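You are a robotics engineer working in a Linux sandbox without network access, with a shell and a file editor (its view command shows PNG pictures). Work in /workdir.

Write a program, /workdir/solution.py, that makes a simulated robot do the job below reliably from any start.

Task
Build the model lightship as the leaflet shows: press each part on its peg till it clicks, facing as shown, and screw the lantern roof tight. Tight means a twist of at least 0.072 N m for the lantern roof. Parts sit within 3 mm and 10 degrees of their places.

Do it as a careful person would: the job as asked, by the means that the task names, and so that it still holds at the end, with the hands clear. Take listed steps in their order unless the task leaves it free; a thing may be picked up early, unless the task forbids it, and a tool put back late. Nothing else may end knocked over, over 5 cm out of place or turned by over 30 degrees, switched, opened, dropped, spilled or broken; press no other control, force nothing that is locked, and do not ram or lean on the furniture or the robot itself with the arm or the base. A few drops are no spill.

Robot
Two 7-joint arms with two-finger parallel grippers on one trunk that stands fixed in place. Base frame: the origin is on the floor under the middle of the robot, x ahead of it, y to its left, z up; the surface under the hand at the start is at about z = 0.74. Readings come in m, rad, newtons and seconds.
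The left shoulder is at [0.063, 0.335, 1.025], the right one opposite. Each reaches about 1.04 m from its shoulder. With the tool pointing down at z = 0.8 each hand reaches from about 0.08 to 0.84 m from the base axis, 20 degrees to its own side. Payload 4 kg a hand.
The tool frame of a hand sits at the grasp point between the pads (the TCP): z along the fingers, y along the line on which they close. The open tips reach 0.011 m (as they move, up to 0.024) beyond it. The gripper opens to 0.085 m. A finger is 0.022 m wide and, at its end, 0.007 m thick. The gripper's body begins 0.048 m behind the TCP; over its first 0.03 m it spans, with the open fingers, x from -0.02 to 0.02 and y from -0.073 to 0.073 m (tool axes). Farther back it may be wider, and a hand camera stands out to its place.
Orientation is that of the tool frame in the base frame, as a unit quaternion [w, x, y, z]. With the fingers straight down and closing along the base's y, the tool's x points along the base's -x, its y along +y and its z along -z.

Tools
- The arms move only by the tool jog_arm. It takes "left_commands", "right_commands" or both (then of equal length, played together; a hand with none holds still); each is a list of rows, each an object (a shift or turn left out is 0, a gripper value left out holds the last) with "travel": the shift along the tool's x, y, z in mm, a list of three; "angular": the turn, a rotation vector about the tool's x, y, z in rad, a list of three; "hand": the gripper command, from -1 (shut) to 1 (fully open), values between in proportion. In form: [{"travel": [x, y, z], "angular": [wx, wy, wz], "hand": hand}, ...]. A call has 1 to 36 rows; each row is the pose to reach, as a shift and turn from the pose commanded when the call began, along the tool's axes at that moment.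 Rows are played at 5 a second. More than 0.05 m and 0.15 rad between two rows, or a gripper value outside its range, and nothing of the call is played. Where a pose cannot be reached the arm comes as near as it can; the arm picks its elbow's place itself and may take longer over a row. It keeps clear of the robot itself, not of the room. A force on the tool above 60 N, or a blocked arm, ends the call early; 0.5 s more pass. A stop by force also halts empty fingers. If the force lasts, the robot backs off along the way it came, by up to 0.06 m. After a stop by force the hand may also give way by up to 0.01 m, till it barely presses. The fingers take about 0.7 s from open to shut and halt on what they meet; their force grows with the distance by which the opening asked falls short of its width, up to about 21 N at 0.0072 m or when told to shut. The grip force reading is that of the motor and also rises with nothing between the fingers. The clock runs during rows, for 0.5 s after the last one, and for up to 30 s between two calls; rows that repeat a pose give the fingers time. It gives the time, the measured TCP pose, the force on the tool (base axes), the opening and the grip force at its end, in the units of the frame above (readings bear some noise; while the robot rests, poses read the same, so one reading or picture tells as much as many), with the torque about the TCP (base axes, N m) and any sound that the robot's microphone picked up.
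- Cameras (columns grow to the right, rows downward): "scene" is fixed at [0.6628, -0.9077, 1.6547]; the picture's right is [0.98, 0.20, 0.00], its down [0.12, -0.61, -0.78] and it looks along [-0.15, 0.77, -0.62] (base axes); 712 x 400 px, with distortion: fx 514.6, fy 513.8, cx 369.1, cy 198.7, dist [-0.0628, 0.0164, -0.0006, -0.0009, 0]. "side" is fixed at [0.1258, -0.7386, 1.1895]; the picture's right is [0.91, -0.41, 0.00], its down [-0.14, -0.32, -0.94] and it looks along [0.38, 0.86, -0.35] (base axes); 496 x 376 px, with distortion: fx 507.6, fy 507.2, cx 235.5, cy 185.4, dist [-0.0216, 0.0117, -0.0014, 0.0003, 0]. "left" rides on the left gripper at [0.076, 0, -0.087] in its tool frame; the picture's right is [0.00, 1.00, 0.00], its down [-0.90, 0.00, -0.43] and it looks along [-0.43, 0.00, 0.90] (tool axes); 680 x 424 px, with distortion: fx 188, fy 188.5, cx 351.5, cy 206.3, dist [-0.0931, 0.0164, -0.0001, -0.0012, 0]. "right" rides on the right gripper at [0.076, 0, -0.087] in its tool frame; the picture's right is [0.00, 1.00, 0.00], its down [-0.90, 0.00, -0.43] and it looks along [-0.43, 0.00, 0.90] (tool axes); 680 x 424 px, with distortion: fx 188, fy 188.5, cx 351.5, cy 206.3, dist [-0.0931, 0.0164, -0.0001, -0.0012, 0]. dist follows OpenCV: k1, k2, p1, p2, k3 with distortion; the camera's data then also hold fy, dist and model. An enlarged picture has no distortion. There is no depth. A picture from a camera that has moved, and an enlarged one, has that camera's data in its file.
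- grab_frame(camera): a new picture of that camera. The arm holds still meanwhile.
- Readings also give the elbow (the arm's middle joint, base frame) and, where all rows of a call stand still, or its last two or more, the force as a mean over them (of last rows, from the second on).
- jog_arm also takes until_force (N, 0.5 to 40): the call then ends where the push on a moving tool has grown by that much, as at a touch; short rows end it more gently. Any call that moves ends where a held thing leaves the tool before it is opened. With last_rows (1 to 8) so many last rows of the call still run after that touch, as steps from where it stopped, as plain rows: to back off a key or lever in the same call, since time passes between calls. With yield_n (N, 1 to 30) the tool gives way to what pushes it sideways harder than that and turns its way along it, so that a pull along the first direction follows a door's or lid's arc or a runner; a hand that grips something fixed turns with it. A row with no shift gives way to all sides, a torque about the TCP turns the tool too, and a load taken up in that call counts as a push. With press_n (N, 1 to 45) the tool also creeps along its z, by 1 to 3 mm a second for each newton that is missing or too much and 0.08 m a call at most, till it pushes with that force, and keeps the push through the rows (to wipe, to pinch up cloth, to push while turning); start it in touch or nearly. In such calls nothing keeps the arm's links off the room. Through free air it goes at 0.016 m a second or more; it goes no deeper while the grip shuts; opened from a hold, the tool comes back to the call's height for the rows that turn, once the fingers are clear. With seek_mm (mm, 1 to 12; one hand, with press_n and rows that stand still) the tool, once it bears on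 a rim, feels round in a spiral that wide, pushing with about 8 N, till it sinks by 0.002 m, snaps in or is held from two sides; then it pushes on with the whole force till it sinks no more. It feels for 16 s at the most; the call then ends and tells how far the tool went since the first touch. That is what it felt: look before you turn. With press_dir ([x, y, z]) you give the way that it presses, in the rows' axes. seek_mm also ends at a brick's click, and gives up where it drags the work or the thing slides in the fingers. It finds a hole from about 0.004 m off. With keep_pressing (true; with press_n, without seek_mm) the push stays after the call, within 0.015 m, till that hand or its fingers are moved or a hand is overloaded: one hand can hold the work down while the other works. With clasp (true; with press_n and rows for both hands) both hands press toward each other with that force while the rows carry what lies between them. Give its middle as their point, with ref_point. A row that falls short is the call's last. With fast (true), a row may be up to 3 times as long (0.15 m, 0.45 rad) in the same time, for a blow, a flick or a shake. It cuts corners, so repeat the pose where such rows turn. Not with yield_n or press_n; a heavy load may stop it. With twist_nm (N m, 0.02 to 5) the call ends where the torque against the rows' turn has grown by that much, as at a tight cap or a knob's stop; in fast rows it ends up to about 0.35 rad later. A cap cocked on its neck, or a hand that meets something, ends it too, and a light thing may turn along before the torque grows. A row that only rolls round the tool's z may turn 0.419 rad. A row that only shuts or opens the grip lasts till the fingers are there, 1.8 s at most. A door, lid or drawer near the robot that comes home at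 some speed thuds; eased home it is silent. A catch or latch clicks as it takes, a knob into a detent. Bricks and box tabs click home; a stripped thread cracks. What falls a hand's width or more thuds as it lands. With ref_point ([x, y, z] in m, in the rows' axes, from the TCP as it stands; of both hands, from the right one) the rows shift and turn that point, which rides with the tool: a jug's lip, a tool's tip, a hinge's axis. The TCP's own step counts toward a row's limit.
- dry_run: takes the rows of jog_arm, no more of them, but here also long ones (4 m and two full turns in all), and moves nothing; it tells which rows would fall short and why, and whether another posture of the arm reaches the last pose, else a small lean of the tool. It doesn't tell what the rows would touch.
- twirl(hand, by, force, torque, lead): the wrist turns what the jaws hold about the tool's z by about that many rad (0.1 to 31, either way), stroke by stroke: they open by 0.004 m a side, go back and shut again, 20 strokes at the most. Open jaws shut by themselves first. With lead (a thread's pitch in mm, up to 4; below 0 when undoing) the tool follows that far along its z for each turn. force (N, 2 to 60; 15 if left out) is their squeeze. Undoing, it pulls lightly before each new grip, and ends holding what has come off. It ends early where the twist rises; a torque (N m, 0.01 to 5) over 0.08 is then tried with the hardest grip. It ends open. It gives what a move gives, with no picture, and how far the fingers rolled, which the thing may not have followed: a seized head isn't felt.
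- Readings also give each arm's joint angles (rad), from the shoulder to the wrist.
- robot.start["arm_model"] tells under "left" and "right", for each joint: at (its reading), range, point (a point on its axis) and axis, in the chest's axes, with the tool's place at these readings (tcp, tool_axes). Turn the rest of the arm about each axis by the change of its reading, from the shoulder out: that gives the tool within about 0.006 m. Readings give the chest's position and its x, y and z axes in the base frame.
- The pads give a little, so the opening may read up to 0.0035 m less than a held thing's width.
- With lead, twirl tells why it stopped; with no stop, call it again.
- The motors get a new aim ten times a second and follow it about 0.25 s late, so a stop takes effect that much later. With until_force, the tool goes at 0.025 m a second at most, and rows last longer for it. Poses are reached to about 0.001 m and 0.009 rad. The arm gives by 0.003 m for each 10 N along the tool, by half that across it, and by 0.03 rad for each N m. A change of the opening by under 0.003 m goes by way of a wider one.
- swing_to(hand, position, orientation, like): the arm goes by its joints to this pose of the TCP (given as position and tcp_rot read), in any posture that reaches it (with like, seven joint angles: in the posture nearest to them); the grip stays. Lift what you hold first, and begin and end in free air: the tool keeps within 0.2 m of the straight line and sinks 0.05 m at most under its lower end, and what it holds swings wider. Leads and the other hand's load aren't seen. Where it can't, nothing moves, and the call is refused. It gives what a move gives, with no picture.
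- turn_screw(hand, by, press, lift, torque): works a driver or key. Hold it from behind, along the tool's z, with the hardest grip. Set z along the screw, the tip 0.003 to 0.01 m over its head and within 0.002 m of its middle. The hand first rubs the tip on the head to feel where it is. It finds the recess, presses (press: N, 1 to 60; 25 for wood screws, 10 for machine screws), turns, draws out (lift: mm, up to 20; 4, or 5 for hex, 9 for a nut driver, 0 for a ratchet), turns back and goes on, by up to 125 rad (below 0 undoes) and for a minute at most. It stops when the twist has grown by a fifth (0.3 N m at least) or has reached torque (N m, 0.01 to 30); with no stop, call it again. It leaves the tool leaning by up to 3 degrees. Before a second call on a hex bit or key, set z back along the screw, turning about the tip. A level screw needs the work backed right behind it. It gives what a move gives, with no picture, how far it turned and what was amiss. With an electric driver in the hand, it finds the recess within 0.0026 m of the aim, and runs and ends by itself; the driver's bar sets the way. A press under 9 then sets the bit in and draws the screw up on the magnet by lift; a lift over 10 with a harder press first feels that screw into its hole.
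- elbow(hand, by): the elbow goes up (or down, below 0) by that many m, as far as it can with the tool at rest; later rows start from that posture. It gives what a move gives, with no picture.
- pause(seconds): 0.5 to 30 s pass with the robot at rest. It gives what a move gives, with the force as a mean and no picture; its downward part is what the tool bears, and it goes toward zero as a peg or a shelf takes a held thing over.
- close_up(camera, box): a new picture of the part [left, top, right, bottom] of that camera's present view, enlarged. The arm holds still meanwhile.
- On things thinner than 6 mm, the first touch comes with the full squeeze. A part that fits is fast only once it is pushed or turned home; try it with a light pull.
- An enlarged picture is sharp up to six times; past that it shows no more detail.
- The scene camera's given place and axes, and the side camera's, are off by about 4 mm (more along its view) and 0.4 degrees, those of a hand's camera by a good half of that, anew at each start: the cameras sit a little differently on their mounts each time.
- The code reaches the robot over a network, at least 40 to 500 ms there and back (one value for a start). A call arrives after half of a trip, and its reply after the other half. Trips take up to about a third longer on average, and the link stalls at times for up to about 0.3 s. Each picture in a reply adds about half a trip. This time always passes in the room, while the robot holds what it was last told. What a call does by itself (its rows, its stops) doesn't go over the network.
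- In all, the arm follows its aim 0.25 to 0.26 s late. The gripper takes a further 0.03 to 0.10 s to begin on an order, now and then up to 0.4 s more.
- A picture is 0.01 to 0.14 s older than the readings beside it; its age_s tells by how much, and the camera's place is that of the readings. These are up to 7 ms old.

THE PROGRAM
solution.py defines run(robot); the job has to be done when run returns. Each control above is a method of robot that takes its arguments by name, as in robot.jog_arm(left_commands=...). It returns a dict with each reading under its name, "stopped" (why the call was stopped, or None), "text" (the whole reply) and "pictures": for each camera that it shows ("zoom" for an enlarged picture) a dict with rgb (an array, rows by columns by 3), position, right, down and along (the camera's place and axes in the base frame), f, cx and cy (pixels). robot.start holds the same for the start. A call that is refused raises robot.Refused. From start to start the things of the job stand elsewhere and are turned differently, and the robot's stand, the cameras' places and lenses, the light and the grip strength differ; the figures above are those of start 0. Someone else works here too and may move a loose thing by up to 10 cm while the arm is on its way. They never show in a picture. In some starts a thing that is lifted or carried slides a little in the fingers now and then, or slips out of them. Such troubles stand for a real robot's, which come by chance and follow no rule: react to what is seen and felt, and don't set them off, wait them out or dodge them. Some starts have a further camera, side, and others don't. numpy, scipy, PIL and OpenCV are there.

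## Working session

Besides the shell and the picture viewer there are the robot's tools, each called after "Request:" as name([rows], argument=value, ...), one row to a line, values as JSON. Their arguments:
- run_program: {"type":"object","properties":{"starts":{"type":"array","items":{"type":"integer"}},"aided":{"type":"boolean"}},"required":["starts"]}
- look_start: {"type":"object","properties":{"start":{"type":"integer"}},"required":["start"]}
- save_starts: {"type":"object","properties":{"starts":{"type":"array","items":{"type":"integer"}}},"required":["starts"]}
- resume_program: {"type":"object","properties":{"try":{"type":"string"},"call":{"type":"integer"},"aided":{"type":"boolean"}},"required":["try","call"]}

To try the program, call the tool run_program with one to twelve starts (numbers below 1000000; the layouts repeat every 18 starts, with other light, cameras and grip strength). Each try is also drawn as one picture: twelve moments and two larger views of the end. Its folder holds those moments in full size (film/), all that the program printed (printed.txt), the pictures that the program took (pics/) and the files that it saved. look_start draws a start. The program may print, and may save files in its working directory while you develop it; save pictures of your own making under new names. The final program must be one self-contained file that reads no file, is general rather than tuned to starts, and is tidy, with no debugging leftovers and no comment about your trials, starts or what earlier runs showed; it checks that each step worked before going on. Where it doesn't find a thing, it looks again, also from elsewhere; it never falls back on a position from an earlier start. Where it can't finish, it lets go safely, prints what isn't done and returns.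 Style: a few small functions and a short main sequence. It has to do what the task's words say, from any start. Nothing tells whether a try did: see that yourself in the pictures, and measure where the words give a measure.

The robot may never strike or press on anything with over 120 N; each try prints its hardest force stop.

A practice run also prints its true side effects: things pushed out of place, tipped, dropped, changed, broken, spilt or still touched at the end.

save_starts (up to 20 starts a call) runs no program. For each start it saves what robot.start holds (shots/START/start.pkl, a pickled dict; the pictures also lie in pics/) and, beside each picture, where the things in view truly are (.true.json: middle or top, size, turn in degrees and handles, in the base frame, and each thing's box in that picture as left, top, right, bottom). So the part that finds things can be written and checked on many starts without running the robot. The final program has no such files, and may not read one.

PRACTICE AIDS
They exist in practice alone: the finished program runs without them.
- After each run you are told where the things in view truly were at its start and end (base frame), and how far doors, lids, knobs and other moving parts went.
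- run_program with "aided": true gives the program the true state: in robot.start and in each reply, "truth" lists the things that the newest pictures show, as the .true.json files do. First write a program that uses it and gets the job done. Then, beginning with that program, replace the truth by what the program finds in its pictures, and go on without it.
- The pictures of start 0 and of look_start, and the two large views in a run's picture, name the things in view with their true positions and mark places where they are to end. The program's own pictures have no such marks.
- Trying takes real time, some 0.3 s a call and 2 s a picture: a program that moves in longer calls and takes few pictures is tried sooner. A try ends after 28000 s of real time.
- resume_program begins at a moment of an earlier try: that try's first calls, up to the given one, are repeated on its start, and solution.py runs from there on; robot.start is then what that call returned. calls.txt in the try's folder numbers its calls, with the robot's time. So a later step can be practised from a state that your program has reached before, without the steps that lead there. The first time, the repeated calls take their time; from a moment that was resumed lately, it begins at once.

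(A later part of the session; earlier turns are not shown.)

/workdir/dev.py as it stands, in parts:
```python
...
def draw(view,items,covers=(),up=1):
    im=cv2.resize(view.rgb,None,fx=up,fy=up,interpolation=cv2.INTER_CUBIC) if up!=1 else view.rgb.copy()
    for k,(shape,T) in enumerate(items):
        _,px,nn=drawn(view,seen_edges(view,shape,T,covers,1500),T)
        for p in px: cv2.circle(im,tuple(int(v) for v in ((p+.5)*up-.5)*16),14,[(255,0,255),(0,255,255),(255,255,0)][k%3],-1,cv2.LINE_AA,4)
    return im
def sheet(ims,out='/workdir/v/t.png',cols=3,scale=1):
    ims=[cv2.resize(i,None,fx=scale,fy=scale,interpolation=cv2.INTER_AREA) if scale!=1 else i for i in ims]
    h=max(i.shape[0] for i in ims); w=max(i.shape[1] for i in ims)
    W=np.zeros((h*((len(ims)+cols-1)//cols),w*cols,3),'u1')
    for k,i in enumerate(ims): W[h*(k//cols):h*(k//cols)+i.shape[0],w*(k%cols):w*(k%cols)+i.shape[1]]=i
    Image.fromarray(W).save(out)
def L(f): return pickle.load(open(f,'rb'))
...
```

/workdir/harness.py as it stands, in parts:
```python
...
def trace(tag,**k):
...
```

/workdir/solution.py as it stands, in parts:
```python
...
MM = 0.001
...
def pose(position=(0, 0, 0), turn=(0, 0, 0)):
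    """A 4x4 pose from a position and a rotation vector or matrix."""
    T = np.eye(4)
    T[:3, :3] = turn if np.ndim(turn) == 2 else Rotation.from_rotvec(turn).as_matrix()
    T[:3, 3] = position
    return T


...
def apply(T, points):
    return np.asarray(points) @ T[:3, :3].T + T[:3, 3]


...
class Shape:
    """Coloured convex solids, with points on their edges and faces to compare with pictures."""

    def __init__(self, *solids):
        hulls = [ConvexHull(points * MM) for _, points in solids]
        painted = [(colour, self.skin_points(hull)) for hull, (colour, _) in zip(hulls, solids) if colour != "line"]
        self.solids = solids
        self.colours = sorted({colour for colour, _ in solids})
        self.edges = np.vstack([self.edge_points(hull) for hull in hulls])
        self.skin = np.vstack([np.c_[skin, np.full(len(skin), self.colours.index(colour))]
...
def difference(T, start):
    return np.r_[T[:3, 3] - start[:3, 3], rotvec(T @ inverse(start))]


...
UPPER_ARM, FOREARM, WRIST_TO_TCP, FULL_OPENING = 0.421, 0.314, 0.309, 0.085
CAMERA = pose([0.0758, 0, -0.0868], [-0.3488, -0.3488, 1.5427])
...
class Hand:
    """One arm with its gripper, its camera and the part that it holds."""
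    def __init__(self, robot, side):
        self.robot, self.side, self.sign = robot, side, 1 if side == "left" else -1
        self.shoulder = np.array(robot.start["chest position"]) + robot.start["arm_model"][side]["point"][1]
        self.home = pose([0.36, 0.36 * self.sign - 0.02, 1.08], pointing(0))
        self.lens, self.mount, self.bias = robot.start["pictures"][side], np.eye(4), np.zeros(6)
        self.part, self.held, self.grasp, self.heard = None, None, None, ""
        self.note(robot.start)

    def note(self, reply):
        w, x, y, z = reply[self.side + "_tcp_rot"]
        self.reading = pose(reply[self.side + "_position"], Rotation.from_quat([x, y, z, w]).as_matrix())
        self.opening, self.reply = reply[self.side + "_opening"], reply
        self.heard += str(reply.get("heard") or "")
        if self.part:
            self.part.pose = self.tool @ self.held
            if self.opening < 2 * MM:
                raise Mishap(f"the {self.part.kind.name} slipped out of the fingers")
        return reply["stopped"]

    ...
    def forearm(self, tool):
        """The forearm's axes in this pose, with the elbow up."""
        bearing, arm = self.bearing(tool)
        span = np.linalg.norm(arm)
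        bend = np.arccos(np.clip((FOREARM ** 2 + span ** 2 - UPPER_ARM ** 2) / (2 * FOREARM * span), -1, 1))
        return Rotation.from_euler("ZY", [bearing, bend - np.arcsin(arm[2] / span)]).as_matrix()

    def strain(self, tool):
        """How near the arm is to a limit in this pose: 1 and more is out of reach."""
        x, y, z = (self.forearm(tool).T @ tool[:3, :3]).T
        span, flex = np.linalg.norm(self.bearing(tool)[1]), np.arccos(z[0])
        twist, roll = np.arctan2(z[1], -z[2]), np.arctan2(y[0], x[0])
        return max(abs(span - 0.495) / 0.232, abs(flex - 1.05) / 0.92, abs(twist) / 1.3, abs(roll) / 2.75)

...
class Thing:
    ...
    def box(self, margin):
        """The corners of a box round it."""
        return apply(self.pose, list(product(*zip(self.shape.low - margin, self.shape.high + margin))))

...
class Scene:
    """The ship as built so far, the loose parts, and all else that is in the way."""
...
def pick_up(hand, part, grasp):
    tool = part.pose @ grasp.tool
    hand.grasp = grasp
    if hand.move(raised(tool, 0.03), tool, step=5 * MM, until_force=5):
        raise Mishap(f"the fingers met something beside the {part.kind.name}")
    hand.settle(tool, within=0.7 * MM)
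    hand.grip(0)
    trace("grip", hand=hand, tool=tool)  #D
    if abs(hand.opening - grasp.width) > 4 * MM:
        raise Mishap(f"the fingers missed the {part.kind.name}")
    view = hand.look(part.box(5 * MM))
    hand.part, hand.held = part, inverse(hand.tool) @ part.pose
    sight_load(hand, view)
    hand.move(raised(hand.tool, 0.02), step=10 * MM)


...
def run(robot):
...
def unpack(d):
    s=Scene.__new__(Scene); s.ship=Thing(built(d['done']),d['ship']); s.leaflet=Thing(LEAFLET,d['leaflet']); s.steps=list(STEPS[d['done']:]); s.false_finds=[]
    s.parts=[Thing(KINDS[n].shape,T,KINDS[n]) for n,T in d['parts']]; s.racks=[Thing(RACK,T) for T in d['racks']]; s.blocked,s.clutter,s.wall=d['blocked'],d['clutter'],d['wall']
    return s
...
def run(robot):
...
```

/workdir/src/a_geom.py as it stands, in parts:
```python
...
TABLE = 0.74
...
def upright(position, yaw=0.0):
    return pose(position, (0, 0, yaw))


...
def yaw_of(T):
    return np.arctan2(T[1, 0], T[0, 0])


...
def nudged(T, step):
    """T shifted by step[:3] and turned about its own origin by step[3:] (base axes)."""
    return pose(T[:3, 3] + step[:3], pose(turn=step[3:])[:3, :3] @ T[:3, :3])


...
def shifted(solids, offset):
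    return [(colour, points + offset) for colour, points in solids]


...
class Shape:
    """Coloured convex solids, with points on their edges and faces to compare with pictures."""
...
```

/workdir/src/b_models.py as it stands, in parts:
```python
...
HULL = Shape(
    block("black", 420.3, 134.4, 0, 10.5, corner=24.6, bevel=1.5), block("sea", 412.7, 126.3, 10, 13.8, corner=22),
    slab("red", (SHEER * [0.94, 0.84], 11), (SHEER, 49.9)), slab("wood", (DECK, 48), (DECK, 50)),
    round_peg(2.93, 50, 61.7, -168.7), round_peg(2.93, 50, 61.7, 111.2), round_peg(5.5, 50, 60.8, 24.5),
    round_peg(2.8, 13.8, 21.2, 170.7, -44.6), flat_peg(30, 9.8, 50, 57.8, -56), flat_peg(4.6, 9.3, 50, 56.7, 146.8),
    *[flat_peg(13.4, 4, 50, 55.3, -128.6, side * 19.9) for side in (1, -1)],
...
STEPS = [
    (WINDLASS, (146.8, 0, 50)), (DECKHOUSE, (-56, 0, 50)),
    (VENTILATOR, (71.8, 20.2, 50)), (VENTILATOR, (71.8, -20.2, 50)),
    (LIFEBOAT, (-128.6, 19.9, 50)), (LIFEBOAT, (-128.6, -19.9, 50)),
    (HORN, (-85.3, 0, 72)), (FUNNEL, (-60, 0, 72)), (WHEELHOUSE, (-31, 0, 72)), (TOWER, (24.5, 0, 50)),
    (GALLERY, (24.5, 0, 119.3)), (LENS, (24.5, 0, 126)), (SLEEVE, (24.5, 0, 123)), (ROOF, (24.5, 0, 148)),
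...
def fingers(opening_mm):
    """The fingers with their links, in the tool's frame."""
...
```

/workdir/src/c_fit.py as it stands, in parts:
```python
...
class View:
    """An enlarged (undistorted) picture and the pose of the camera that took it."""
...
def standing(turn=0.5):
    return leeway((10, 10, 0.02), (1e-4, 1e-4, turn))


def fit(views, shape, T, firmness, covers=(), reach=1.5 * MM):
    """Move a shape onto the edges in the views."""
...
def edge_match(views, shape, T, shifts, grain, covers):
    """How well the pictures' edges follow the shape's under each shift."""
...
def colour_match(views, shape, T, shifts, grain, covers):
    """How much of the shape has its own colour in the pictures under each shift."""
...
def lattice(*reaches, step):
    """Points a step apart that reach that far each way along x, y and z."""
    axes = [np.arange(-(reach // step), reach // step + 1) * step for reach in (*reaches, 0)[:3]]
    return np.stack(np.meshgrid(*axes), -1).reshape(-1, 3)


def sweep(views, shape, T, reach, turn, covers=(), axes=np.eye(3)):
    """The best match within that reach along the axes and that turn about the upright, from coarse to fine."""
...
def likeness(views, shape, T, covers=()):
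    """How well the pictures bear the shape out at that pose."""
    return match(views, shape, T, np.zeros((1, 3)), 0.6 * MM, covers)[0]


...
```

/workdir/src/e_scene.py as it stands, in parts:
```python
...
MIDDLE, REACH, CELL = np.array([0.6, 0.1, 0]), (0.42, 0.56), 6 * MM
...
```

```bash
cd /workdir && cat > fake.py <<'E'
"""kinematic stand-in to catch plain errors: python fake.py START"""
import sys,os,pickle,numpy as np
import solution as S
from solution import *
class Fake:
    class Refused(Exception): pass
    def __init__(s,n):
        s.start=pickle.load(open(f'/workdir/shots/{n}/start.pkl','rb'))
        s.T={k:Hand(s,k).tool for k in('left','right')}; s.o={k:.085 for k in s.T}; s.t=0; s.hands=None
    def rep(s,**more):
        r=dict(s.start); r['t']=round(s.t,1); r.pop('pictures'); r.pop('arm_model')
        for k,T in s.T.items():
            q=Rotation.from_matrix(T[:3,:3]).as_quat(); r[k+'_position']=T[:3,3].tolist(); r[k+'_tcp_rot']=[q[3],*q[:3]]; r[k+'_opening']=s.o[k]
            h=HANDS[k]; r[k+'_elbow']=apply(T,[0,0,-WRIST_TO_TCP])-FOREARM*h.forearm(T)[:,0]
        return r|more
    def jog_arm(s,left_commands=None,right_commands=None,**kw):
        more={}
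        for k,rows in(('left',left_commands),('right',right_commands)):
            if rows:
                assert len(rows)<=36; T0=s.T[k]; h=HANDS[k]
                for r in rows:
                    T=T0@pose(np.array(r['travel'])*MM,r['angular']); d=difference(T,s.T[k]); assert np.linalg.norm(d[:3])<.05 and np.linalg.norm(d[3:])<.15,d
                    if h.strain(T)>1.04: print('      strain',k,round(h.strain(T),2),T[:3,3].round(2))
                    s.T[k]=T; s.t+=max(.2,np.linalg.norm(d[:3])/.025 if 'until_force' in kw else 0)
                    if 'hand' in r: s.o[k]=(r['hand']+1)/2*.085 if r['hand']>-1 else h.grasp.width
                s.t+=.7
                if kw.get('until_force',0)>=10: more['heard']='snap'
        return s.rep(**more)
    def swing_to(s,hand,position,orientation,like=None):
        s.T[hand]=pose(position,Rotation.from_quat([*orientation[1:],orientation[0]]).as_matrix()); s.t+=7; return s.rep()
    def twirl(s,**k): return s.rep(stopped='tight')
    def pause(s,seconds): s.t+=seconds+.2; return s.rep()
    def close_up(s,camera,box):
        assert 0<=box[0]<box[2]<680 and 0<=box[1]<box[3]<424,box
        C=s.T[camera]@CAMERA; k=680/(box[2]-box[0]); s.t+=.3
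        return dict(pictures={'zoom':dict(rgb=np.full((423,680,3),100,'u1'),position=C[:3,3],right=C[:3,0],down=C[:3,1],along=C[:3,2],f=188*k,cx=(351.5-box[0])*k,cy=(206.3-box[1])*k)})
HANDS={}
init=Hand.__init__
def ini(h,r,side): init(h,r,side); HANDS[side]=h
Hand.__init__=ini; Hand.calibrate=lambda h,v:None
n=int(sys.argv[1]); d=pickle.load(open(f'/workdir/tmp/found{n}.pkl','rb'))
Scene.__init__=lambda s,v:s.__dict__.update(unpack(d).__dict__)
sw=S.sweep
S.sweep=lambda views,shape,T,*a,**k:(sw(views,shape,T,*a,**k) if QUICK else 0,T)[1]
QUICK=len(sys.argv)>2
sp=S.sight_part
def sight(hand,scene,part):
    S.search=lambda *a,**k:[(.9,part.pose)]; sp(hand,scene,part)
S.sight_part=sight
os.makedirs(f'/workdir/tmp/f{n}',exist_ok=True); os.chdir(f'/workdir/tmp/f{n}'); S.run(Fake(n))
E
export OMP_NUM_THREADS=1 OPENBLAS_NUM_THREADS=1; (python fake.py 0 1 > tmp/a.txt 2>&1 &  python fake.py 3 > tmp/b.txt 2>&1; wait); head -16 tmp/a.txt | cut -c1-200; grep -hv "^   [a-z]" tmp/a.txt tmp/b.txt | cut -c1-170
```

```text
   scene ship [554.3 110.8] -87.8 missing [] t 43.6 real 1
== 0 windlass call 32 t 43.6 left final cost 0.9 tilt 0.0 w [16.0 30.0] head -92.9 2.2 at [548.3 436.6]
   pre 0.90 d [0.0 0.0] 0.0
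   grip [16.0] off [0.0 0.0 0.0] F [-0.3, -0.4, -0.6]
   load d [-0.0 -0.0 0.0] [0.0 -0.0 0.0] like 0.01 open [16.0]
   load d [0.0 0.0 0.0] [-0.0 0.0 -0.0] like 0.01 open [16.0]
   ship d [0.0 0.0] like 0.01 peg [0.0 0.0 0.0] sup 0.00
   above (0, 0) [0.0 -0.0 8.2] F [-0.3, -0.4, -0.6]  
   push 7 [0.0 0.0 0.7] F [-0.3, -0.4, -0.6] free 
   push 10 [0.0 0.0 -8.0] F [-0.3, -0.4, -0.6] free snap
   after like 0.01 dz [-0.0] 0.01
== 1 deckhouse call 50 t 71.9 left final cost 0.6 tilt 0.0 w [40.0 54.0] head -27.7 -87.8 at [414.6 182.2]
   pre 0.90 d [0.0 0.0] 0.0
   grip [40.0] off [0.0 0.0 0.0] F [-0.3, -0.4, -0.6]
   load d [-0.0 -0.0 0.0] [0.0 -0.0 -0.0] like 0.03 open [40.0]
   load d [0.0 -0.0 0.0] [0.0 0.0 0.0] like 0.03 open [40.0]
== 0 windlass call 32 t 43.6 left final cost 0.9 tilt 0.0 w [16.0 30.0] head -92.9 2.2 at [548.3 436.6]
== 1 deckhouse call 50 t 71.9 left final cost 0.6 tilt 0.0 w [40.0 54.0] head -27.7 -87.8 at [414.6 182.2]
== 2 ventilator call 68 t 98.7 left final cost 0.4 tilt 0.0 w [13.6 27.6] head -90.7 2.2 at [380.4 -18.8]
== 3 ventilator call 86 t 126.3 right final cost 1.0 tilt 0.0 w [13.6 27.6] head 59.3 2.2 at [298.7 302.6]
== 4 lifeboat call 106 t 159.7 left final cost 0.7 tilt 0.0 w [15.6 29.6] head -106.4 -87.8 at [332.6 -16.8]
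== 5 lifeboat call 125 t 191.8 left final cost 1.6 tilt 0.0 w [15.6 29.6] head 50.5 -87.8 at [361.4 369.5]
== 6 fog horn call 145 t 224.4 left final cost 4.8 tilt 8.0 w [18.5 32.5] head -87.8 2.2 at [491.6 464.5]
== 7 funnel call 163 t 251.8 left final cost 0.5 tilt 0.0 w [19.0 33.0] head 0.0 -87.8 at [438.7 380.3]
== 8 wheelhouse call 181 t 279.2 left final cost 0.4 tilt 0.0 w [34.0 48.0] head -41.7 -87.8 at [394.3 -74.1]
== 9 light tower call 199 t 306.6 left final cost 0.1 tilt 0.0 w [24.5 38.5] head -15.0 -27.8 at [412.2 261.1]
== 10 railed gallery call 217 t 335.4 right final cost 1.8 tilt 0.0 w [46.0 60.0] head -60.0 47.2 at [715.9 -140.4]
== 11 beacon lens call 238 t 375.7 right final cost 4.4 tilt 0.0 w [15.6 29.6] head 60.0 47.2 at [488.2 -232.4]
== 12 lantern sleeve call 257 t 408.6 left final cost 0.3 tilt 0.0 w [25.0 39.0] head -45.0 -27.8 at [403.0 23.6]
== 13 lantern roof call 277 t 445.6 left final cost 0.7 tilt 0.0 w [29.6 43.6] head -45.0 -27.8 at [297.7 115.3]
== 14 buoy call 296 t 471.8 right final cost 0.3 tilt 0.0 w [18.0 32.0] head 30.0 32.2 at [410.0 -195.9]
== 15 mast call 315 t 501.9 left final cost 1.2 tilt 0.0 w [12.0 26.0] head -45.0 -12.8 at [493.0 -188.6]
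      strain left 1.06 [ 0.49 -0.19  1.02]
      strain left 1.06 [ 0.49 -0.19  1.02]
== 16 mast call 334 t 536.2 right final cost 0.1 tilt 0.0 w [12.0 26.0] head 15.0 32.2 at [557.1 -188.6]
calls 354 t 571.1 real 43
== 0 windlass call 32 t 43.6 left final cost 6.1 tilt 16.0 w [16.0 30.0] head -85.5 -0.6 at [654.0 272.3]
== 1 deckhouse call 50 t 71.7 left final cost 1.5 tilt 0.0 w [40.0 54.0] head -85.7 -90.6 at [551.1 118.0]
== 2 ventilator call 68 t 98.7 right final cost 3.4 tilt 8.0 w [13.6 27.6] head 133.0 -0.6 at [577.8 -60.7]
== 3 ventilator call 89 t 135.2 left final cost 3.7 tilt 8.0 w [13.6 27.6] head 25.0 -0.6 at [456.6 355.1]
== 4 lifeboat call 108 t 166.3 left final cost 1.4 tilt 0.0 w [15.6 29.6] head 43.3 -90.6 at [633.5 326.7]
== 5 lifeboat call 127 t 196.2 left final cost 2.7 tilt 8.0 w [15.6 29.6] head -33.1 89.4 at [471.3 410.7]
== 6 fog horn call 146 t 225.7 left final cost 4.5 tilt 8.0 w [18.5 32.5] head 10.4 -0.6 at [698.4 360.4]
== 7 funnel call 164 t 252.7 left final cost 1.6 tilt 0.0 w [19.0 33.0] head -15.0 -90.6 at [561.8 237.2]
== 8 wheelhouse call 182 t 279.7 left final cost 2.1 tilt 0.0 w [34.0 48.0] head 12.3 -90.6 at [579.8 14.2]
== 9 light tower call 200 t 308.9 left final cost 2.5 tilt 8.0 w [24.5 38.5] head -0.0 -30.6 at [552.7 323.3]
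== 10 railed gallery call 218 t 338.7 left final cost 2.9 tilt 8.0 w [46.0 60.0] head -45.0 -30.6 at [471.0 -7.3]
== 11 beacon lens call 237 t 372.2 right final cost 7.0 tilt 8.0 w [15.6 29.6] head 15.0 29.4 at [585.0 -122.4]
== 12 lantern sleeve call 257 t 408.6 left final cost 3.9 tilt 8.0 w [25.0 39.0] head -45.0 -30.6 at [431.1 -91.9]
== 13 lantern roof call 277 t 446.6
no lantern roof is in sight and in reach
halted
calls 277 t 446.6 real 33
```

Request:
run_program(starts=[0,8], aided=true)

```text
start 0: the program ran to its end; ended at 197 s after 108 calls; force stops 0; side effects: none; picture: runs/013_start0/film.png
truly, at the start (base frame, m): lightship hull middle [0.554, 0.11, 0.771], turned -88.0 degrees; railed gallery middle [0.716, -0.142, 0.746], turned -119.0 degrees; beacon lens middle [0.488, -0.234, 0.749], turned -159.0 degrees; lantern sleeve middle [0.403, 0.023, 0.753], turned -96.0 degrees; deckhouse middle [0.414, 0.181, 0.755], turned -28.0 degrees; windlass middle [0.548, 0.436, 0.75], turned -2.0 degrees; lifeboat middle [0.332, -0.018, 0.747], turned 72.0 degrees; lifeboat middle [0.361, 0.369, 0.747], turned 50.0 degrees; ventilator middle [0.298, 0.302, 0.757], turned -33.0 degrees; ventilator middle [0.381, -0.02, 0.757], turned -178.0 degrees; wheelhouse middle [0.394, -0.075, 0.751], turned -42.0 degrees; ship funnel middle [0.438, 0.379, 0.761], turned -124.0 degrees; fog horn middle [0.494, 0.464, 0.757], turned -177.0 degrees; light tower middle [0.412, 0.26, 0.793], turned -27.0 degrees; lantern roof middle [0.297, 0.114, 0.752], turned 37.0 degrees; mast middle [0.493, -0.19, 0.8], turned -90.0 degrees
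truly, at the end (base frame, m): lightship hull middle [0.554, 0.11, 0.771], turned -88.0 degrees; railed gallery middle [0.716, -0.142, 0.746], turned -119.0 degrees; beacon lens middle [0.488, -0.234, 0.749], turned -159.0 degrees; lantern sleeve middle [0.403, 0.023, 0.753], turned -96.0 degrees; deckhouse middle [0.552, 0.165, 0.805], turned -89.0 degrees; windlass middle [0.56, -0.038, 0.8], turned 92.0 degrees; lifeboat middle [0.332, -0.018, 0.747], turned 72.0 degrees; lifeboat middle [0.361, 0.369, 0.747], turned 50.0 degrees; ventilator middle [0.298, 0.302, 0.757], turned -33.0 degrees; ventilator middle [0.577, 0.039, 0.807], turned -88.0 degrees; wheelhouse middle [0.394, -0.075, 0.751], turned -42.0 degrees; ship funnel middle [0.438, 0.379, 0.761], turned -124.0 degrees; fog horn middle [0.494, 0.464, 0.757], turned -177.0 degrees; light tower middle [0.412, 0.26, 0.793], turned -27.0 degrees; lantern roof middle [0.297, 0.114, 0.752], turned 37.0 degrees; mast middle [0.493, -0.19, 0.8], turned -90.0 degrees
89, -3.142]}
   above (0, 0) [-0.1 -0.2 7.9] F [0.0, -0.3, 0.4]  
   ! 100 jog_arm  {"left joints allow a turn about the tool's z of": [4.189, -3.142]}
   push 7 [-0.2 0.9 1.6] F [-0.6, -0.2, -0.3] free 
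   ! 101 jog_arm  {"left joints allow a turn about the tool's z of": [4.189, -3.142]}
   push 10 [-0.2 -0.3 -0.2] F [-0.6, -0.3, 1.2]  snap
   ! 102 jog_arm  {"left joints allow a turn about the tool's z of": [4.189, -3.142]}
   ! 103 jog_arm  {"left joints allow a turn about the tool's z of": [4.014, -3.142]}
   ! 105 close_up  {'5.49 times; it has an f, cx and cy of its own': ''}
   after like 0.45 dz [1.0] 0.55 vs true [0.5 -0.2 -0.2] 0.6
== 3 ventilator call 105 t 187.3 right final cost 1.0 tilt 0.0 w [13.6 27.6] head 58.4 2.6 at [298.7 302.8]
   ! 106 jog_arm  {"left joints allow a turn about the tool's z of": [4.189, -2.967]}
   ! 107 jog_arm  {'right hand out of reach, approached as far as the arm can': 'row 18 (row 18: the arm would meet the other arm; short by 0.024 m and 0.035 rad)', "right joints allow a turn about the tool's z of": [2.967, -0.349]}
REFUSED jog_arm row 1 steps farther than a row can; nothing moved
Traceback (most recent call last):
  File "solution.py", line 1332, in run
    else: _run(robot)
          ~~~~^^^^^^^
  File "solution.py", line 1243, in run
    build(hands, scene)
    ~~~~~^^^^^^^^^^^^^^
  File "solution.py", line 1228, in build
    advance(hands, scene)
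    ~~~~~~~^^^^^^^^^^^^^^
  File "solution.py", line 1197, in advance
    travel(hand, scene, over(part, move.grasp), move.grasp.opening)
    ~~~~~~^^^^^^^^^^^^^^^^^^^^^^^^^^^^^^^^^^^^^^^^^^^^^^^^^^^^^^^^^
  File "solution.py", line 967, in travel
    if hand.move(*way, target, opening=opening):
       ~~~~~~~~~^^^^^^^^^^^^^^^^^^^^^^^^^^^^^^^
  File "solution.py", line 677, in move
    return self.play(poses, opening, **options)
           ~~~~~~~~~^^^^^^^^^^^^^^^^^^^^^^^^^^^
  File "solution.py", line 669, in play
    if self.note(self.robot.jog_arm(**{self.side + "_commands": rows}, **options)):
                 ~~~~~~~~~~~~~~~~~~^^^^^^^^^^^^^^^^^^^^^^^^^^^^^^^^^^^^^^^^^^^^^^
  File "solution.py", line 1259, in call
    try: rep=getattr(s.r,name)(**kw)
             ~~~~~~~~~~~~~~~~~^^^^^^
Refused: row 1 steps farther than a row can; nothing moved

calls 108 t 197.0 real 317

start 8: the program ran to its end; ended at 124 s after 58 calls; force stops 0; side effects: ls windlass is still touched; ls hull is still touched; picture: runs/013_start8/film.png
truly, at the start (base frame, m): lightship hull middle [0.543, 0.003, 0.771], turned -93.0 degrees; railed gallery middle [0.692, -0.282, 0.746], turned 2.0 degrees; beacon lens middle [0.43, -0.092, 0.749], turned 4.0 degrees; lantern sleeve middle [0.289, -0.117, 0.753], turned -51.0 degrees; deckhouse middle [0.383, 0.128, 0.755], turned 68.0 degrees; windlass middle [0.459, 0.245, 0.75], turned -135.0 degrees; lifeboat middle [0.599, 0.254, 0.747], turned 48.0 degrees; lifeboat middle [0.416, 0.359, 0.747], turned 11.0 degrees; ventilator middle [0.347, -0.04, 0.757], turned 113.0 degrees; ventilator middle [0.435, 0.201, 0.757], turned 83.0 degrees; wheelhouse middle [0.432, -0.027, 0.751], turned -170.0 degrees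; ship funnel middle [0.364, 0.048, 0.761], turned -39.0 degrees; fog horn middle [0.613, 0.314, 0.757], turned 26.0 degrees; light tower middle [0.329, 0.221, 0.793], turned -100.0 degrees; lantern roof middle [0.308, 0.148, 0.752], turned 146.0 degrees; mast middle [0.493, -0.24, 0.8], turned -90.0 degrees
truly, at the end (base frame, m): lightship hull middle [0.543, 0.003, 0.771], turned -93.0 degrees; railed gallery middle [0.692, -0.282, 0.746], turned 2.0 degrees; beacon lens middle [0.43, -0.092, 0.749], turned 4.0 degrees; lantern sleeve middle [0.289, -0.117, 0.753], turned -51.0 degrees; deckhouse middle [0.383, 0.128, 0.755], turned 68.0 degrees; windlass middle [0.55, 0.148, 0.8], turned -93.0 degrees; lifeboat middle [0.599, 0.254, 0.747], turned 48.0 degrees; lifeboat middle [0.416, 0.359, 0.747], turned 11.0 degrees; ventilator middle [0.347, -0.04, 0.757], turned 113.0 degrees; ventilator middle [0.435, 0.201, 0.757], turned 83.0 degrees; wheelhouse middle [0.432, -0.027, 0.751], turned -170.0 degrees; ship funnel middle [0.364, 0.048, 0.761], turned -39.0 degrees; fog horn middle [0.613, 0.314, 0.757], turned 26.0 degrees; light tower middle [0.329, 0.221, 0.793], turned -100.0 degrees; lantern roof middle [0.308, 0.148, 0.752], turned 146.0 degrees; mast middle [0.493, -0.24, 0.8], turned -90.0 degrees
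e_up  {'5.68 times; it has an f, cx and cy of its own': ''}
   pre 0.44 0.03 d [-0.5 0.7] 0.2 vs true [0.5 0.7 0.0] -0.4
   ! 36 jog_arm  {"left joints allow a turn about the tool's z of": [3.491, -4.712]}
   ! 37 jog_arm  {"left joints allow a turn about the tool's z of": [3.491, -4.712]}
   ! 38 jog_arm  {"left joints allow a turn about the tool's z of": [3.491, -4.712]}
   ! 39 jog_arm  {"left joints allow a turn about the tool's z of": [3.491, -4.712]}
   ! 40 jog_arm  {"left joints allow a turn about the tool's z of": [3.491, -4.712]}
   ! 41 jog_arm  {"left joints allow a turn about the tool's z of": [3.491, -4.712]}
   grip [16.2] off [-0.1 -0.4 -0.3] F [-0.9, -0.2, -0.2]
   ! 43 close_up  {'5.84 times; it has an f, cx and cy of its own': ''}
   load d [0.2 -0.5 0.0] [0.0 -0.1 2.1] like 0.51 open [16.2] vs true [0.3 0.3 -1.0] -0.2
   ! 44 jog_arm  {"left joints allow a turn about the tool's z of": [3.491, -4.712]}
   ! 45 jog_arm  {"left joints allow a turn about the tool's z of": [4.189, -3.491]}
   ! 47 close_up  {'5.12 times; it has an f, cx and cy of its own': ''}
   load d [-0.1 0.0 0.0] [0.0 -0.1 -1.5] like 0.47 open [16.2] vs true [-0.4 -0.4 0.0] -0.1
   ship d [-5.1 -0.2] like 0.23 peg [0.0 0.0 0.0] sup 0.00
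   ! 48 jog_arm  {"left joints allow a turn about the tool's z of": [4.189, -3.491]}
   ! 49 jog_arm  {"left joints allow a turn about the tool's z of": [4.189, -3.491]}
   ! 50 jog_arm  {"left joints allow a turn about the tool's z of": [4.189, -3.491]}
   ! 51 jog_arm  {"left joints allow a turn about the tool's z of": [4.189, -3.491]}
   ! 52 jog_arm  {"left joints allow a turn about the tool's z of": [4.189, -3.491]}
   ! 53 jog_arm  {"left joints allow a turn about the tool's z of": [4.189, -3.491]}
   ! 54 jog_arm  {"left joints allow a turn about the tool's z of": [4.189, -3.491]}
   above (0, 0) [-0.5 -0.0 8.2] F [0.5, 0.2, 0.5]  
   ! 55 jog_arm  {"left joints allow a turn about the tool's z of": [4.189, -3.491]}
   push 7 [0.1 -0.2 1.0] F [-0.6, 0.4, 0.4] free 
   ! 56 jog_arm  {"left joints allow a turn about the tool's z of": [4.189, -3.491]}
   push 10 [0.1 -0.4 -0.4] F [-1.2, -1.5, 0.2]  
   ! 57 jog_arm  {"left joints allow a turn about the tool's z of": [4.189, -3.491]}
   push 15 [1.5 -0.1 -0.5] F [-1.9, -1.5, 12.5] free 
   ! 58 jog_arm  {"left joints allow a turn about the tool's z of": [4.189, -3.491]}
   push 22 [2.3 -0.3 -0.6] F [-2.1, -0.6, 25.6] free 
the windlass does not go home
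halted
calls 58 t 123.5 real 223
```

```bash
cd /workdir && for s in 0 8; do grep -v "joints allow\|times; it has" runs/013_start$s/printed.txt | head -42 | cut -c1-170; done; cat > tmp/t.py <<'E'
exec(open('dev.py').read())
ims=[]
for s in (8,0):
    d=L(f'runs/013_start{s}/trace.pkl')
    for e in d['trace']:
        if e['tag']=='ship':
            v=View(d['calls'][e['view']][2]['pictures']['zoom'],e['mount'])
            sh=Shape(*HULL.solids,*[x for k,p in STEPS[:e['done']] for x in shifted(k.shape.solids,p)])
            ims.append(draw(v,[(sh,e['ship'])],[(fingers(round(e['opening']/MM)),e['tool'])]))
sheet(ims,cols=2)
print(d['calls'][-2][2]['text'])
E
python tmp/t.py
```

```text
   scene ship [554.2 110.9] -87.8 missing [] t 42.7 real 172
== 0 windlass call 32 t 42.7 left final cost 0.9 tilt 0.0 w [16.0 30.0] head -93.0 2.2 at [548.3 437.0]
   pre 0.51 0.01 d [-0.5 0.1] 1.3 vs true [-0.2 1.1 0.0] 0.3
   grip [16.0] off [0.7 -0.3 -0.4] F [-1.4, -0.7, -0.5]
   load d [-0.1 -0.2 0.0] [-0.0 -0.1 6.3] like 0.38 open [16.0] vs true [0.6 1.2 0.0] 0.7
   load d [-0.1 -0.0 0.0] [0.0 -0.1 -7.9] like 0.53 open [16.0] vs true [-0.4 0.3 -0.8] -0.2
   ship d [0.6 -1.3] like 0.53 peg [0.0 0.0 0.0] sup 0.00
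   above (0, 0) [0.3 -0.0 8.4] F [0.4, -0.4, 0.5]  
   push 7 [-0.8 0.0 0.9] F [-0.4, 0.0, 0.1] free 
   push 10 [0.1 -0.3 -0.2] F [0.3, -0.2, 0.8]  snap
   after like 0.43 dz [0.4] 0.42 vs true [0.6 0.7 0.0] 0.5
== 1 deckhouse call 58 t 110.8 left final cost 0.7 tilt 0.0 w [40.0 54.0] head -27.7 -87.5 at [414.7 182.3]
   pre 0.32 0.16 d [-0.1 0.2] -0.1 vs true [0.6 1.5 -0.1] 0.2
   grip [39.9] off [0.5 -0.4 1.4] F [0.7, -0.9, -0.8]
   load d [-0.6 -0.2 0.0] [0.2 1.3 29.2] like 0.36 open [39.9] vs true [0.0 0.6 -0.1] 1.9
   load d [-0.1 0.0 0.0] [-0.1 1.8 -2.8] like 0.49 open [39.9] vs true [0.1 0.7 0.3] 1.6
   ship d [-0.1 0.7] like 0.59 peg [0.0 0.0 0.0] sup 0.00
   above (0, 0) [-0.6 0.4 8.7] F [-0.6, -0.1, -0.8]  
   push 7 [0.3 -0.2 4.5] F [-1.4, -1.1, 3.7] free 
   push 10 [0.1 -0.1 0.2] F [0.0, 0.0, 0.4]  snap
   after like 0.66 dz [0.7] 0.68 vs true [-0.1 0.7 -0.2] 1.5
== 2 ventilator call 82 t 151.0 left final cost 0.4 tilt 0.0 w [13.6 27.6] head -89.7 2.5 at [380.1 -18.6]
   pre 0.68 0.02 d [0.6 -0.4] 2.0 vs true [-0.6 0.9 -0.2] 0.3
   grip [13.4] off [-0.1 -0.1 -0.5] F [0.4, -0.5, -0.6]
   load d [-0.1 -0.2 0.0] [-0.1 -0.1 -9.8] like 0.59 open [13.4] vs true [0.2 1.0 -0.2] -0.3
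   load d [0.1 0.1 -0.0] [-0.0 -0.0 8.0] like 0.45 open [13.4] vs true [-0.2 0.3 -0.9] -0.0
   ship d [-0.3 0.1] like 0.56 peg [0.0 0.0 0.0] sup 0.00
   above (0, 0) [-0.1 -0.2 7.9] F [0.0, -0.3, 0.4]  
   push 7 [-0.2 0.9 1.6] F [-0.6, -0.2, -0.3] free 
   push 10 [-0.2 -0.3 -0.2] F [-0.6, -0.3, 1.2]  snap
   after like 0.45 dz [1.0] 0.55 vs true [0.5 -0.2 -0.2] 0.6
== 3 ventilator call 105 t 187.3 right final cost 1.0 tilt 0.0 w [13.6 27.6] head 58.4 2.6 at [298.7 302.8]
REFUSED jog_arm row 1 steps farther than a row can; nothing moved
Traceback (most recent call last):
  File "solution.py", line 1332, in run
    else: _run(robot)
          ~~~~^^^^^^^
  File "solution.py", line 1243, in run
    build(hands, scene)
    ~~~~~^^^^^^^^^^^^^^
  File "solution.py", line 1228, in build
    advance(hands, scene)
== 0 windlass call 32 t 50.1 left final cost 1.7 tilt 0.0 w [16.0 23.0] head -45.5 -3.0 at [460.1 245.0]
   pre 0.44 0.03 d [-0.5 0.7] 0.2 vs true [0.5 0.7 0.0] -0.4
   grip [16.2] off [-0.1 -0.4 -0.3] F [-0.9, -0.2, -0.2]
   load d [0.2 -0.5 0.0] [0.0 -0.1 2.1] like 0.51 open [16.2] vs true [0.3 0.3 -1.0] -0.2
   load d [-0.1 0.0 0.0] [0.0 -0.1 -1.5] like 0.47 open [16.2] vs true [-0.4 -0.4 0.0] -0.1
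   ship d [-5.1 -0.2] like 0.23 peg [0.0 0.0 0.0] sup 0.00
   above (0, 0) [-0.5 -0.0 8.2] F [0.5, 0.2, 0.5]  
   push 7 [0.1 -0.2 1.0] F [-0.6, 0.4, 0.4] free 
   push 10 [0.1 -0.4 -0.4] F [-1.2, -1.5, 0.2]  
   push 15 [1.5 -0.1 -0.5] F [-1.9, -1.5, 12.5] free 
   push 22 [2.3 -0.3 -0.6] F [-2.1, -0.6, 25.6] free 
the windlass does not go home
halted
calls 58 t 123.5 real 223
t: 197.0
left_position: [0.3625, 0.3401, 1.0822]
left_tcp_rot: [0.001, 1.0, -0.002, -0.001]
left_wrist_force: [-0.4, 1.1, -0.3]
left_moment: [0.01, -0.03, -0.02]
left_opening: 0.0272
left_finger_force: 0.0
left_joint angles: [0.82, -0.052, 0.827, 1.778, 0.037, 1.4, 0.003]
left_elbow: [0.0557, 0.3483, 1.445]
right_position: [0.3011, 0.2791, 0.8831]
right_tcp_rot: [0.001, 0.882, 0.472, 0.0]
right_wrist_force: [0.8, -0.8, -0.6]
right_moment: [0.0, 0.01, 0.0]
right_opening: 0.0279
right_finger_force: 0.1
right_joint angles: [1.059, 1.009, -0.4, 0.805, 0.344, 1.377, -0.367]
right_elbow: [0.238, -0.0208, 1.2484]
right hand out of reach, approached as far as the arm can: row 18 (row 18: the arm would meet the other arm; short by 0.024 m and 0.035 rad)
right joints allow a turn about the tool's z of: [2.967, -0.349]
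chest position: [-0.0, 0.0, 1.0249]
chest axes: [[1.0, 0.0, 0.0], [0.0, 1.0, 0.0], [0.0, 0.0, 1.0]]
```

View /workdir/v/t.png

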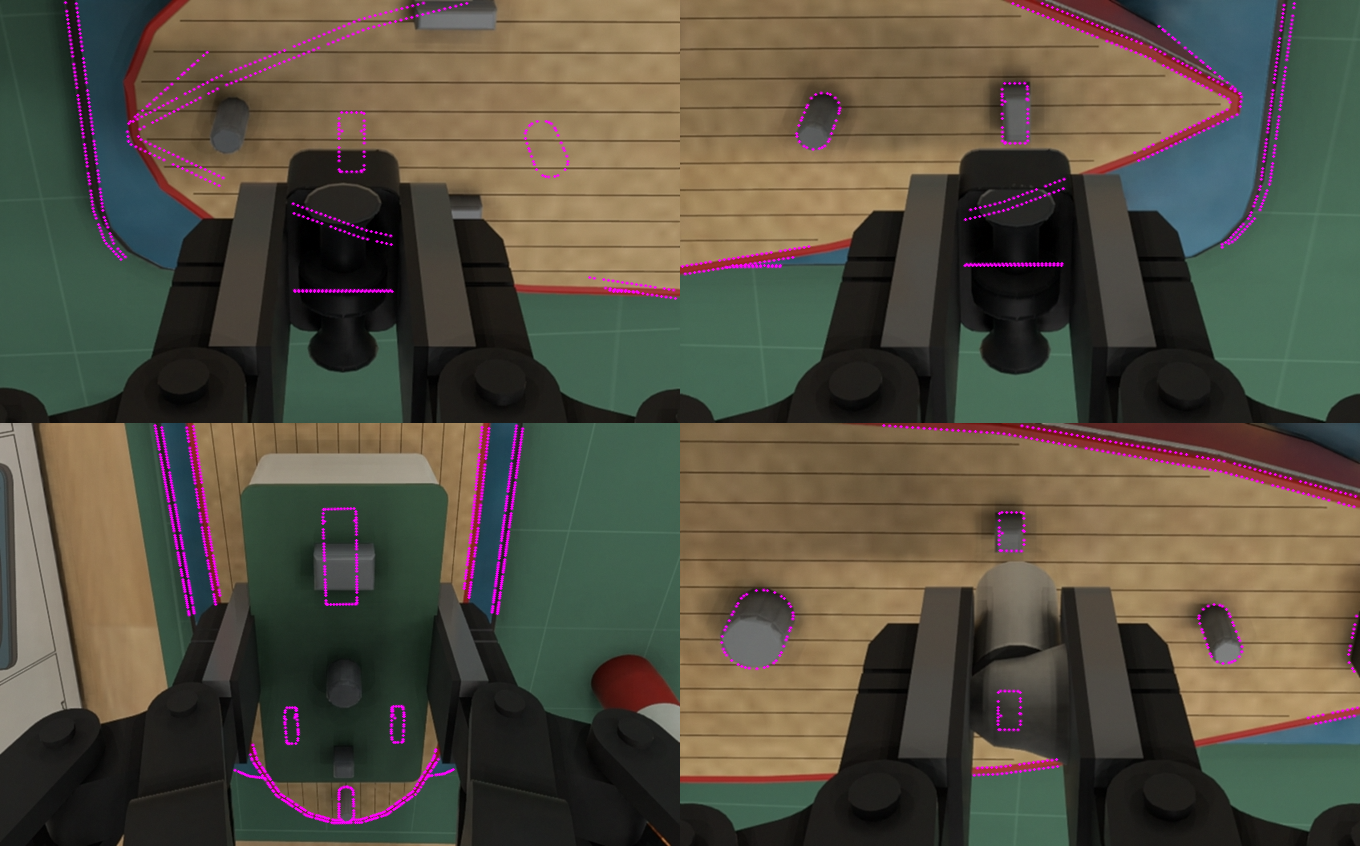

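```bash
cd /workdir && cat >> dev.py <<'E'
def TR(run): return L(f'/workdir/runs/{run}/trace.pkl')
def built(n): return Shape(*HULL.solids,*[s for k,p in STEPS[:n] for s in shifted(k.shape.solids,p)])
KINDS={k.name:k for k,_ in STEPS}
def VW(d,e): return View(d['calls'][e['view']][2]['pictures']['zoom'],e['mount'])
def SV(d,k=0):
    """the views of the k-th survey"""
    m=[e for e in d['trace'] if e['tag']=='state'][0]['hands']
    return [View(r['pictures']['zoom'],m[a['camera']=='right'][0]) for n,a,r in d['calls'] if n=='close_up' and a['box']==[216,40,488,210]][12*k:12*k+12]
def FG(e): return fingers(round(e['opening']/MM)),e['tool']
E
cat > tmp/t.py <<'E'
exec(open('dev.py').read())
vs=SV(TR('013_start8'))
for yaw in (-np.pi/2,np.pi/2):
    t0=time.time(); T=sweep(vs,HULL,upright(MIDDLE+[0,0,TABLE],yaw),(.2,.2),np.pi/2); t1=time.time(); T=fit(vs,HULL,T,standing())
    print(T[:2,3],np.degrees(yaw_of(T)),likeness(vs,HULL,T),t1-t0,time.time()-t1)
    T=sweep(vs,HULL,T@pose(turn=(0,0,np.pi)),(.01,.01),.05);print(T[:2,3],np.degrees(yaw_of(T)),likeness(vs,HULL,T))
sheet([v.rgb for v in vs],cols=4,scale=.6)
E
python tmp/t.py
```

```text
[ 0.597 -0.02 ] -111.34289777223623 0.06842916893545756 14.628535509109497 0.5636348724365234
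[ 0.599 -0.016] 67.8385910918626 0.06644692491388937
[0.544 0.002] 87.02401297910791 0.47501401607654775 6.491032838821411 0.7694923877716064
[0.544 0.002] -92.9759870208921 0.6621046674223209
```

View /workdir/v/t.png

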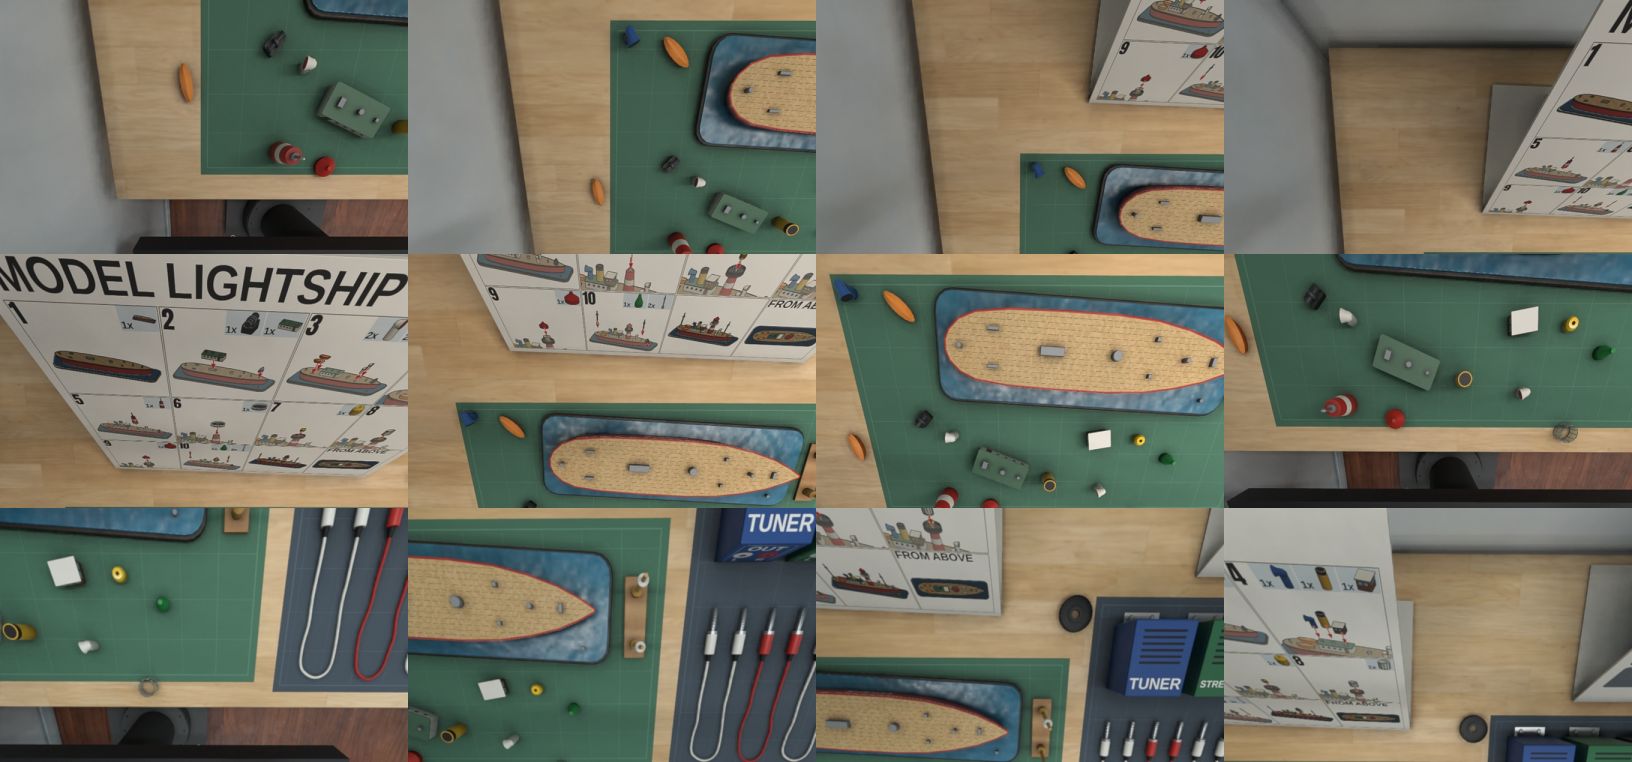

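```bash
cd /workdir && cat > tmp/t.py <<'E'
exec(open('dev.py').read())
vs=SV(TR('013_start8'))
step=.2/12; shifts=lattice(.2,.2,step=step); T=upright(MIDDLE+[0,0,TABLE],-np.pi/2)
for yaw in np.linspace(-np.pi/2,np.pi/2,23)[7:15]:
    P=nudged(T,np.r_[0,0,0,0,0,yaw]); t0=time.time()
    c=colour_match(vs,HULL,P,shifts,.7*step,()); t1=time.time(); e=edge_match(vs,HULL,P,shifts,.7*step,()); s=c*(.1+e); k=s.argmax(); j=c.argmax()
    print(round(np.degrees(yaw_of(P))),'best',(P[:3,3]+shifts[k])[:2],round(c[k],2),round(e[k],2),round(s[k],3),'| colour',(P[:3,3]+shifts[j])[:2],round(c[j],2),round(e[j],2),round(t1-t0,2),round(time.time()-t1,2))
E
python tmp/t.py
```

```text
-123 best [0.617 0.   ] 0.26 0.15 0.064 | colour [0.6 0.1] 0.31 0.04 1.31 0.11
-115 best [ 0.6   -0.017] 0.28 0.21 0.088 | colour [0.6   0.033] 0.33 0.15 0.26 0.09
-106 best [0.583 0.017] 0.25 0.21 0.078 | colour [0.6 0.1] 0.28 0.14 0.12 0.11
-98 best [0.55 0.  ] 0.28 0.31 0.117 | colour [0.55 0.  ] 0.28 0.31 0.11 0.08
-90 best [0.55 0.  ] 0.29 0.33 0.127 | colour [0.55  0.017] 0.29 0.32 0.15 0.09
-82 best [0.55 0.  ] 0.24 0.23 0.079 | colour [0.55 0.  ] 0.24 0.23 0.14 0.08
-74 best [0.6   0.017] 0.26 0.24 0.087 | colour [0.6 0. ] 0.26 0.22 0.24 0.11
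-65 best [0.617 0.017] 0.25 0.21 0.078 | colour [0.6   0.017] 0.25 0.18 0.16 0.1
```

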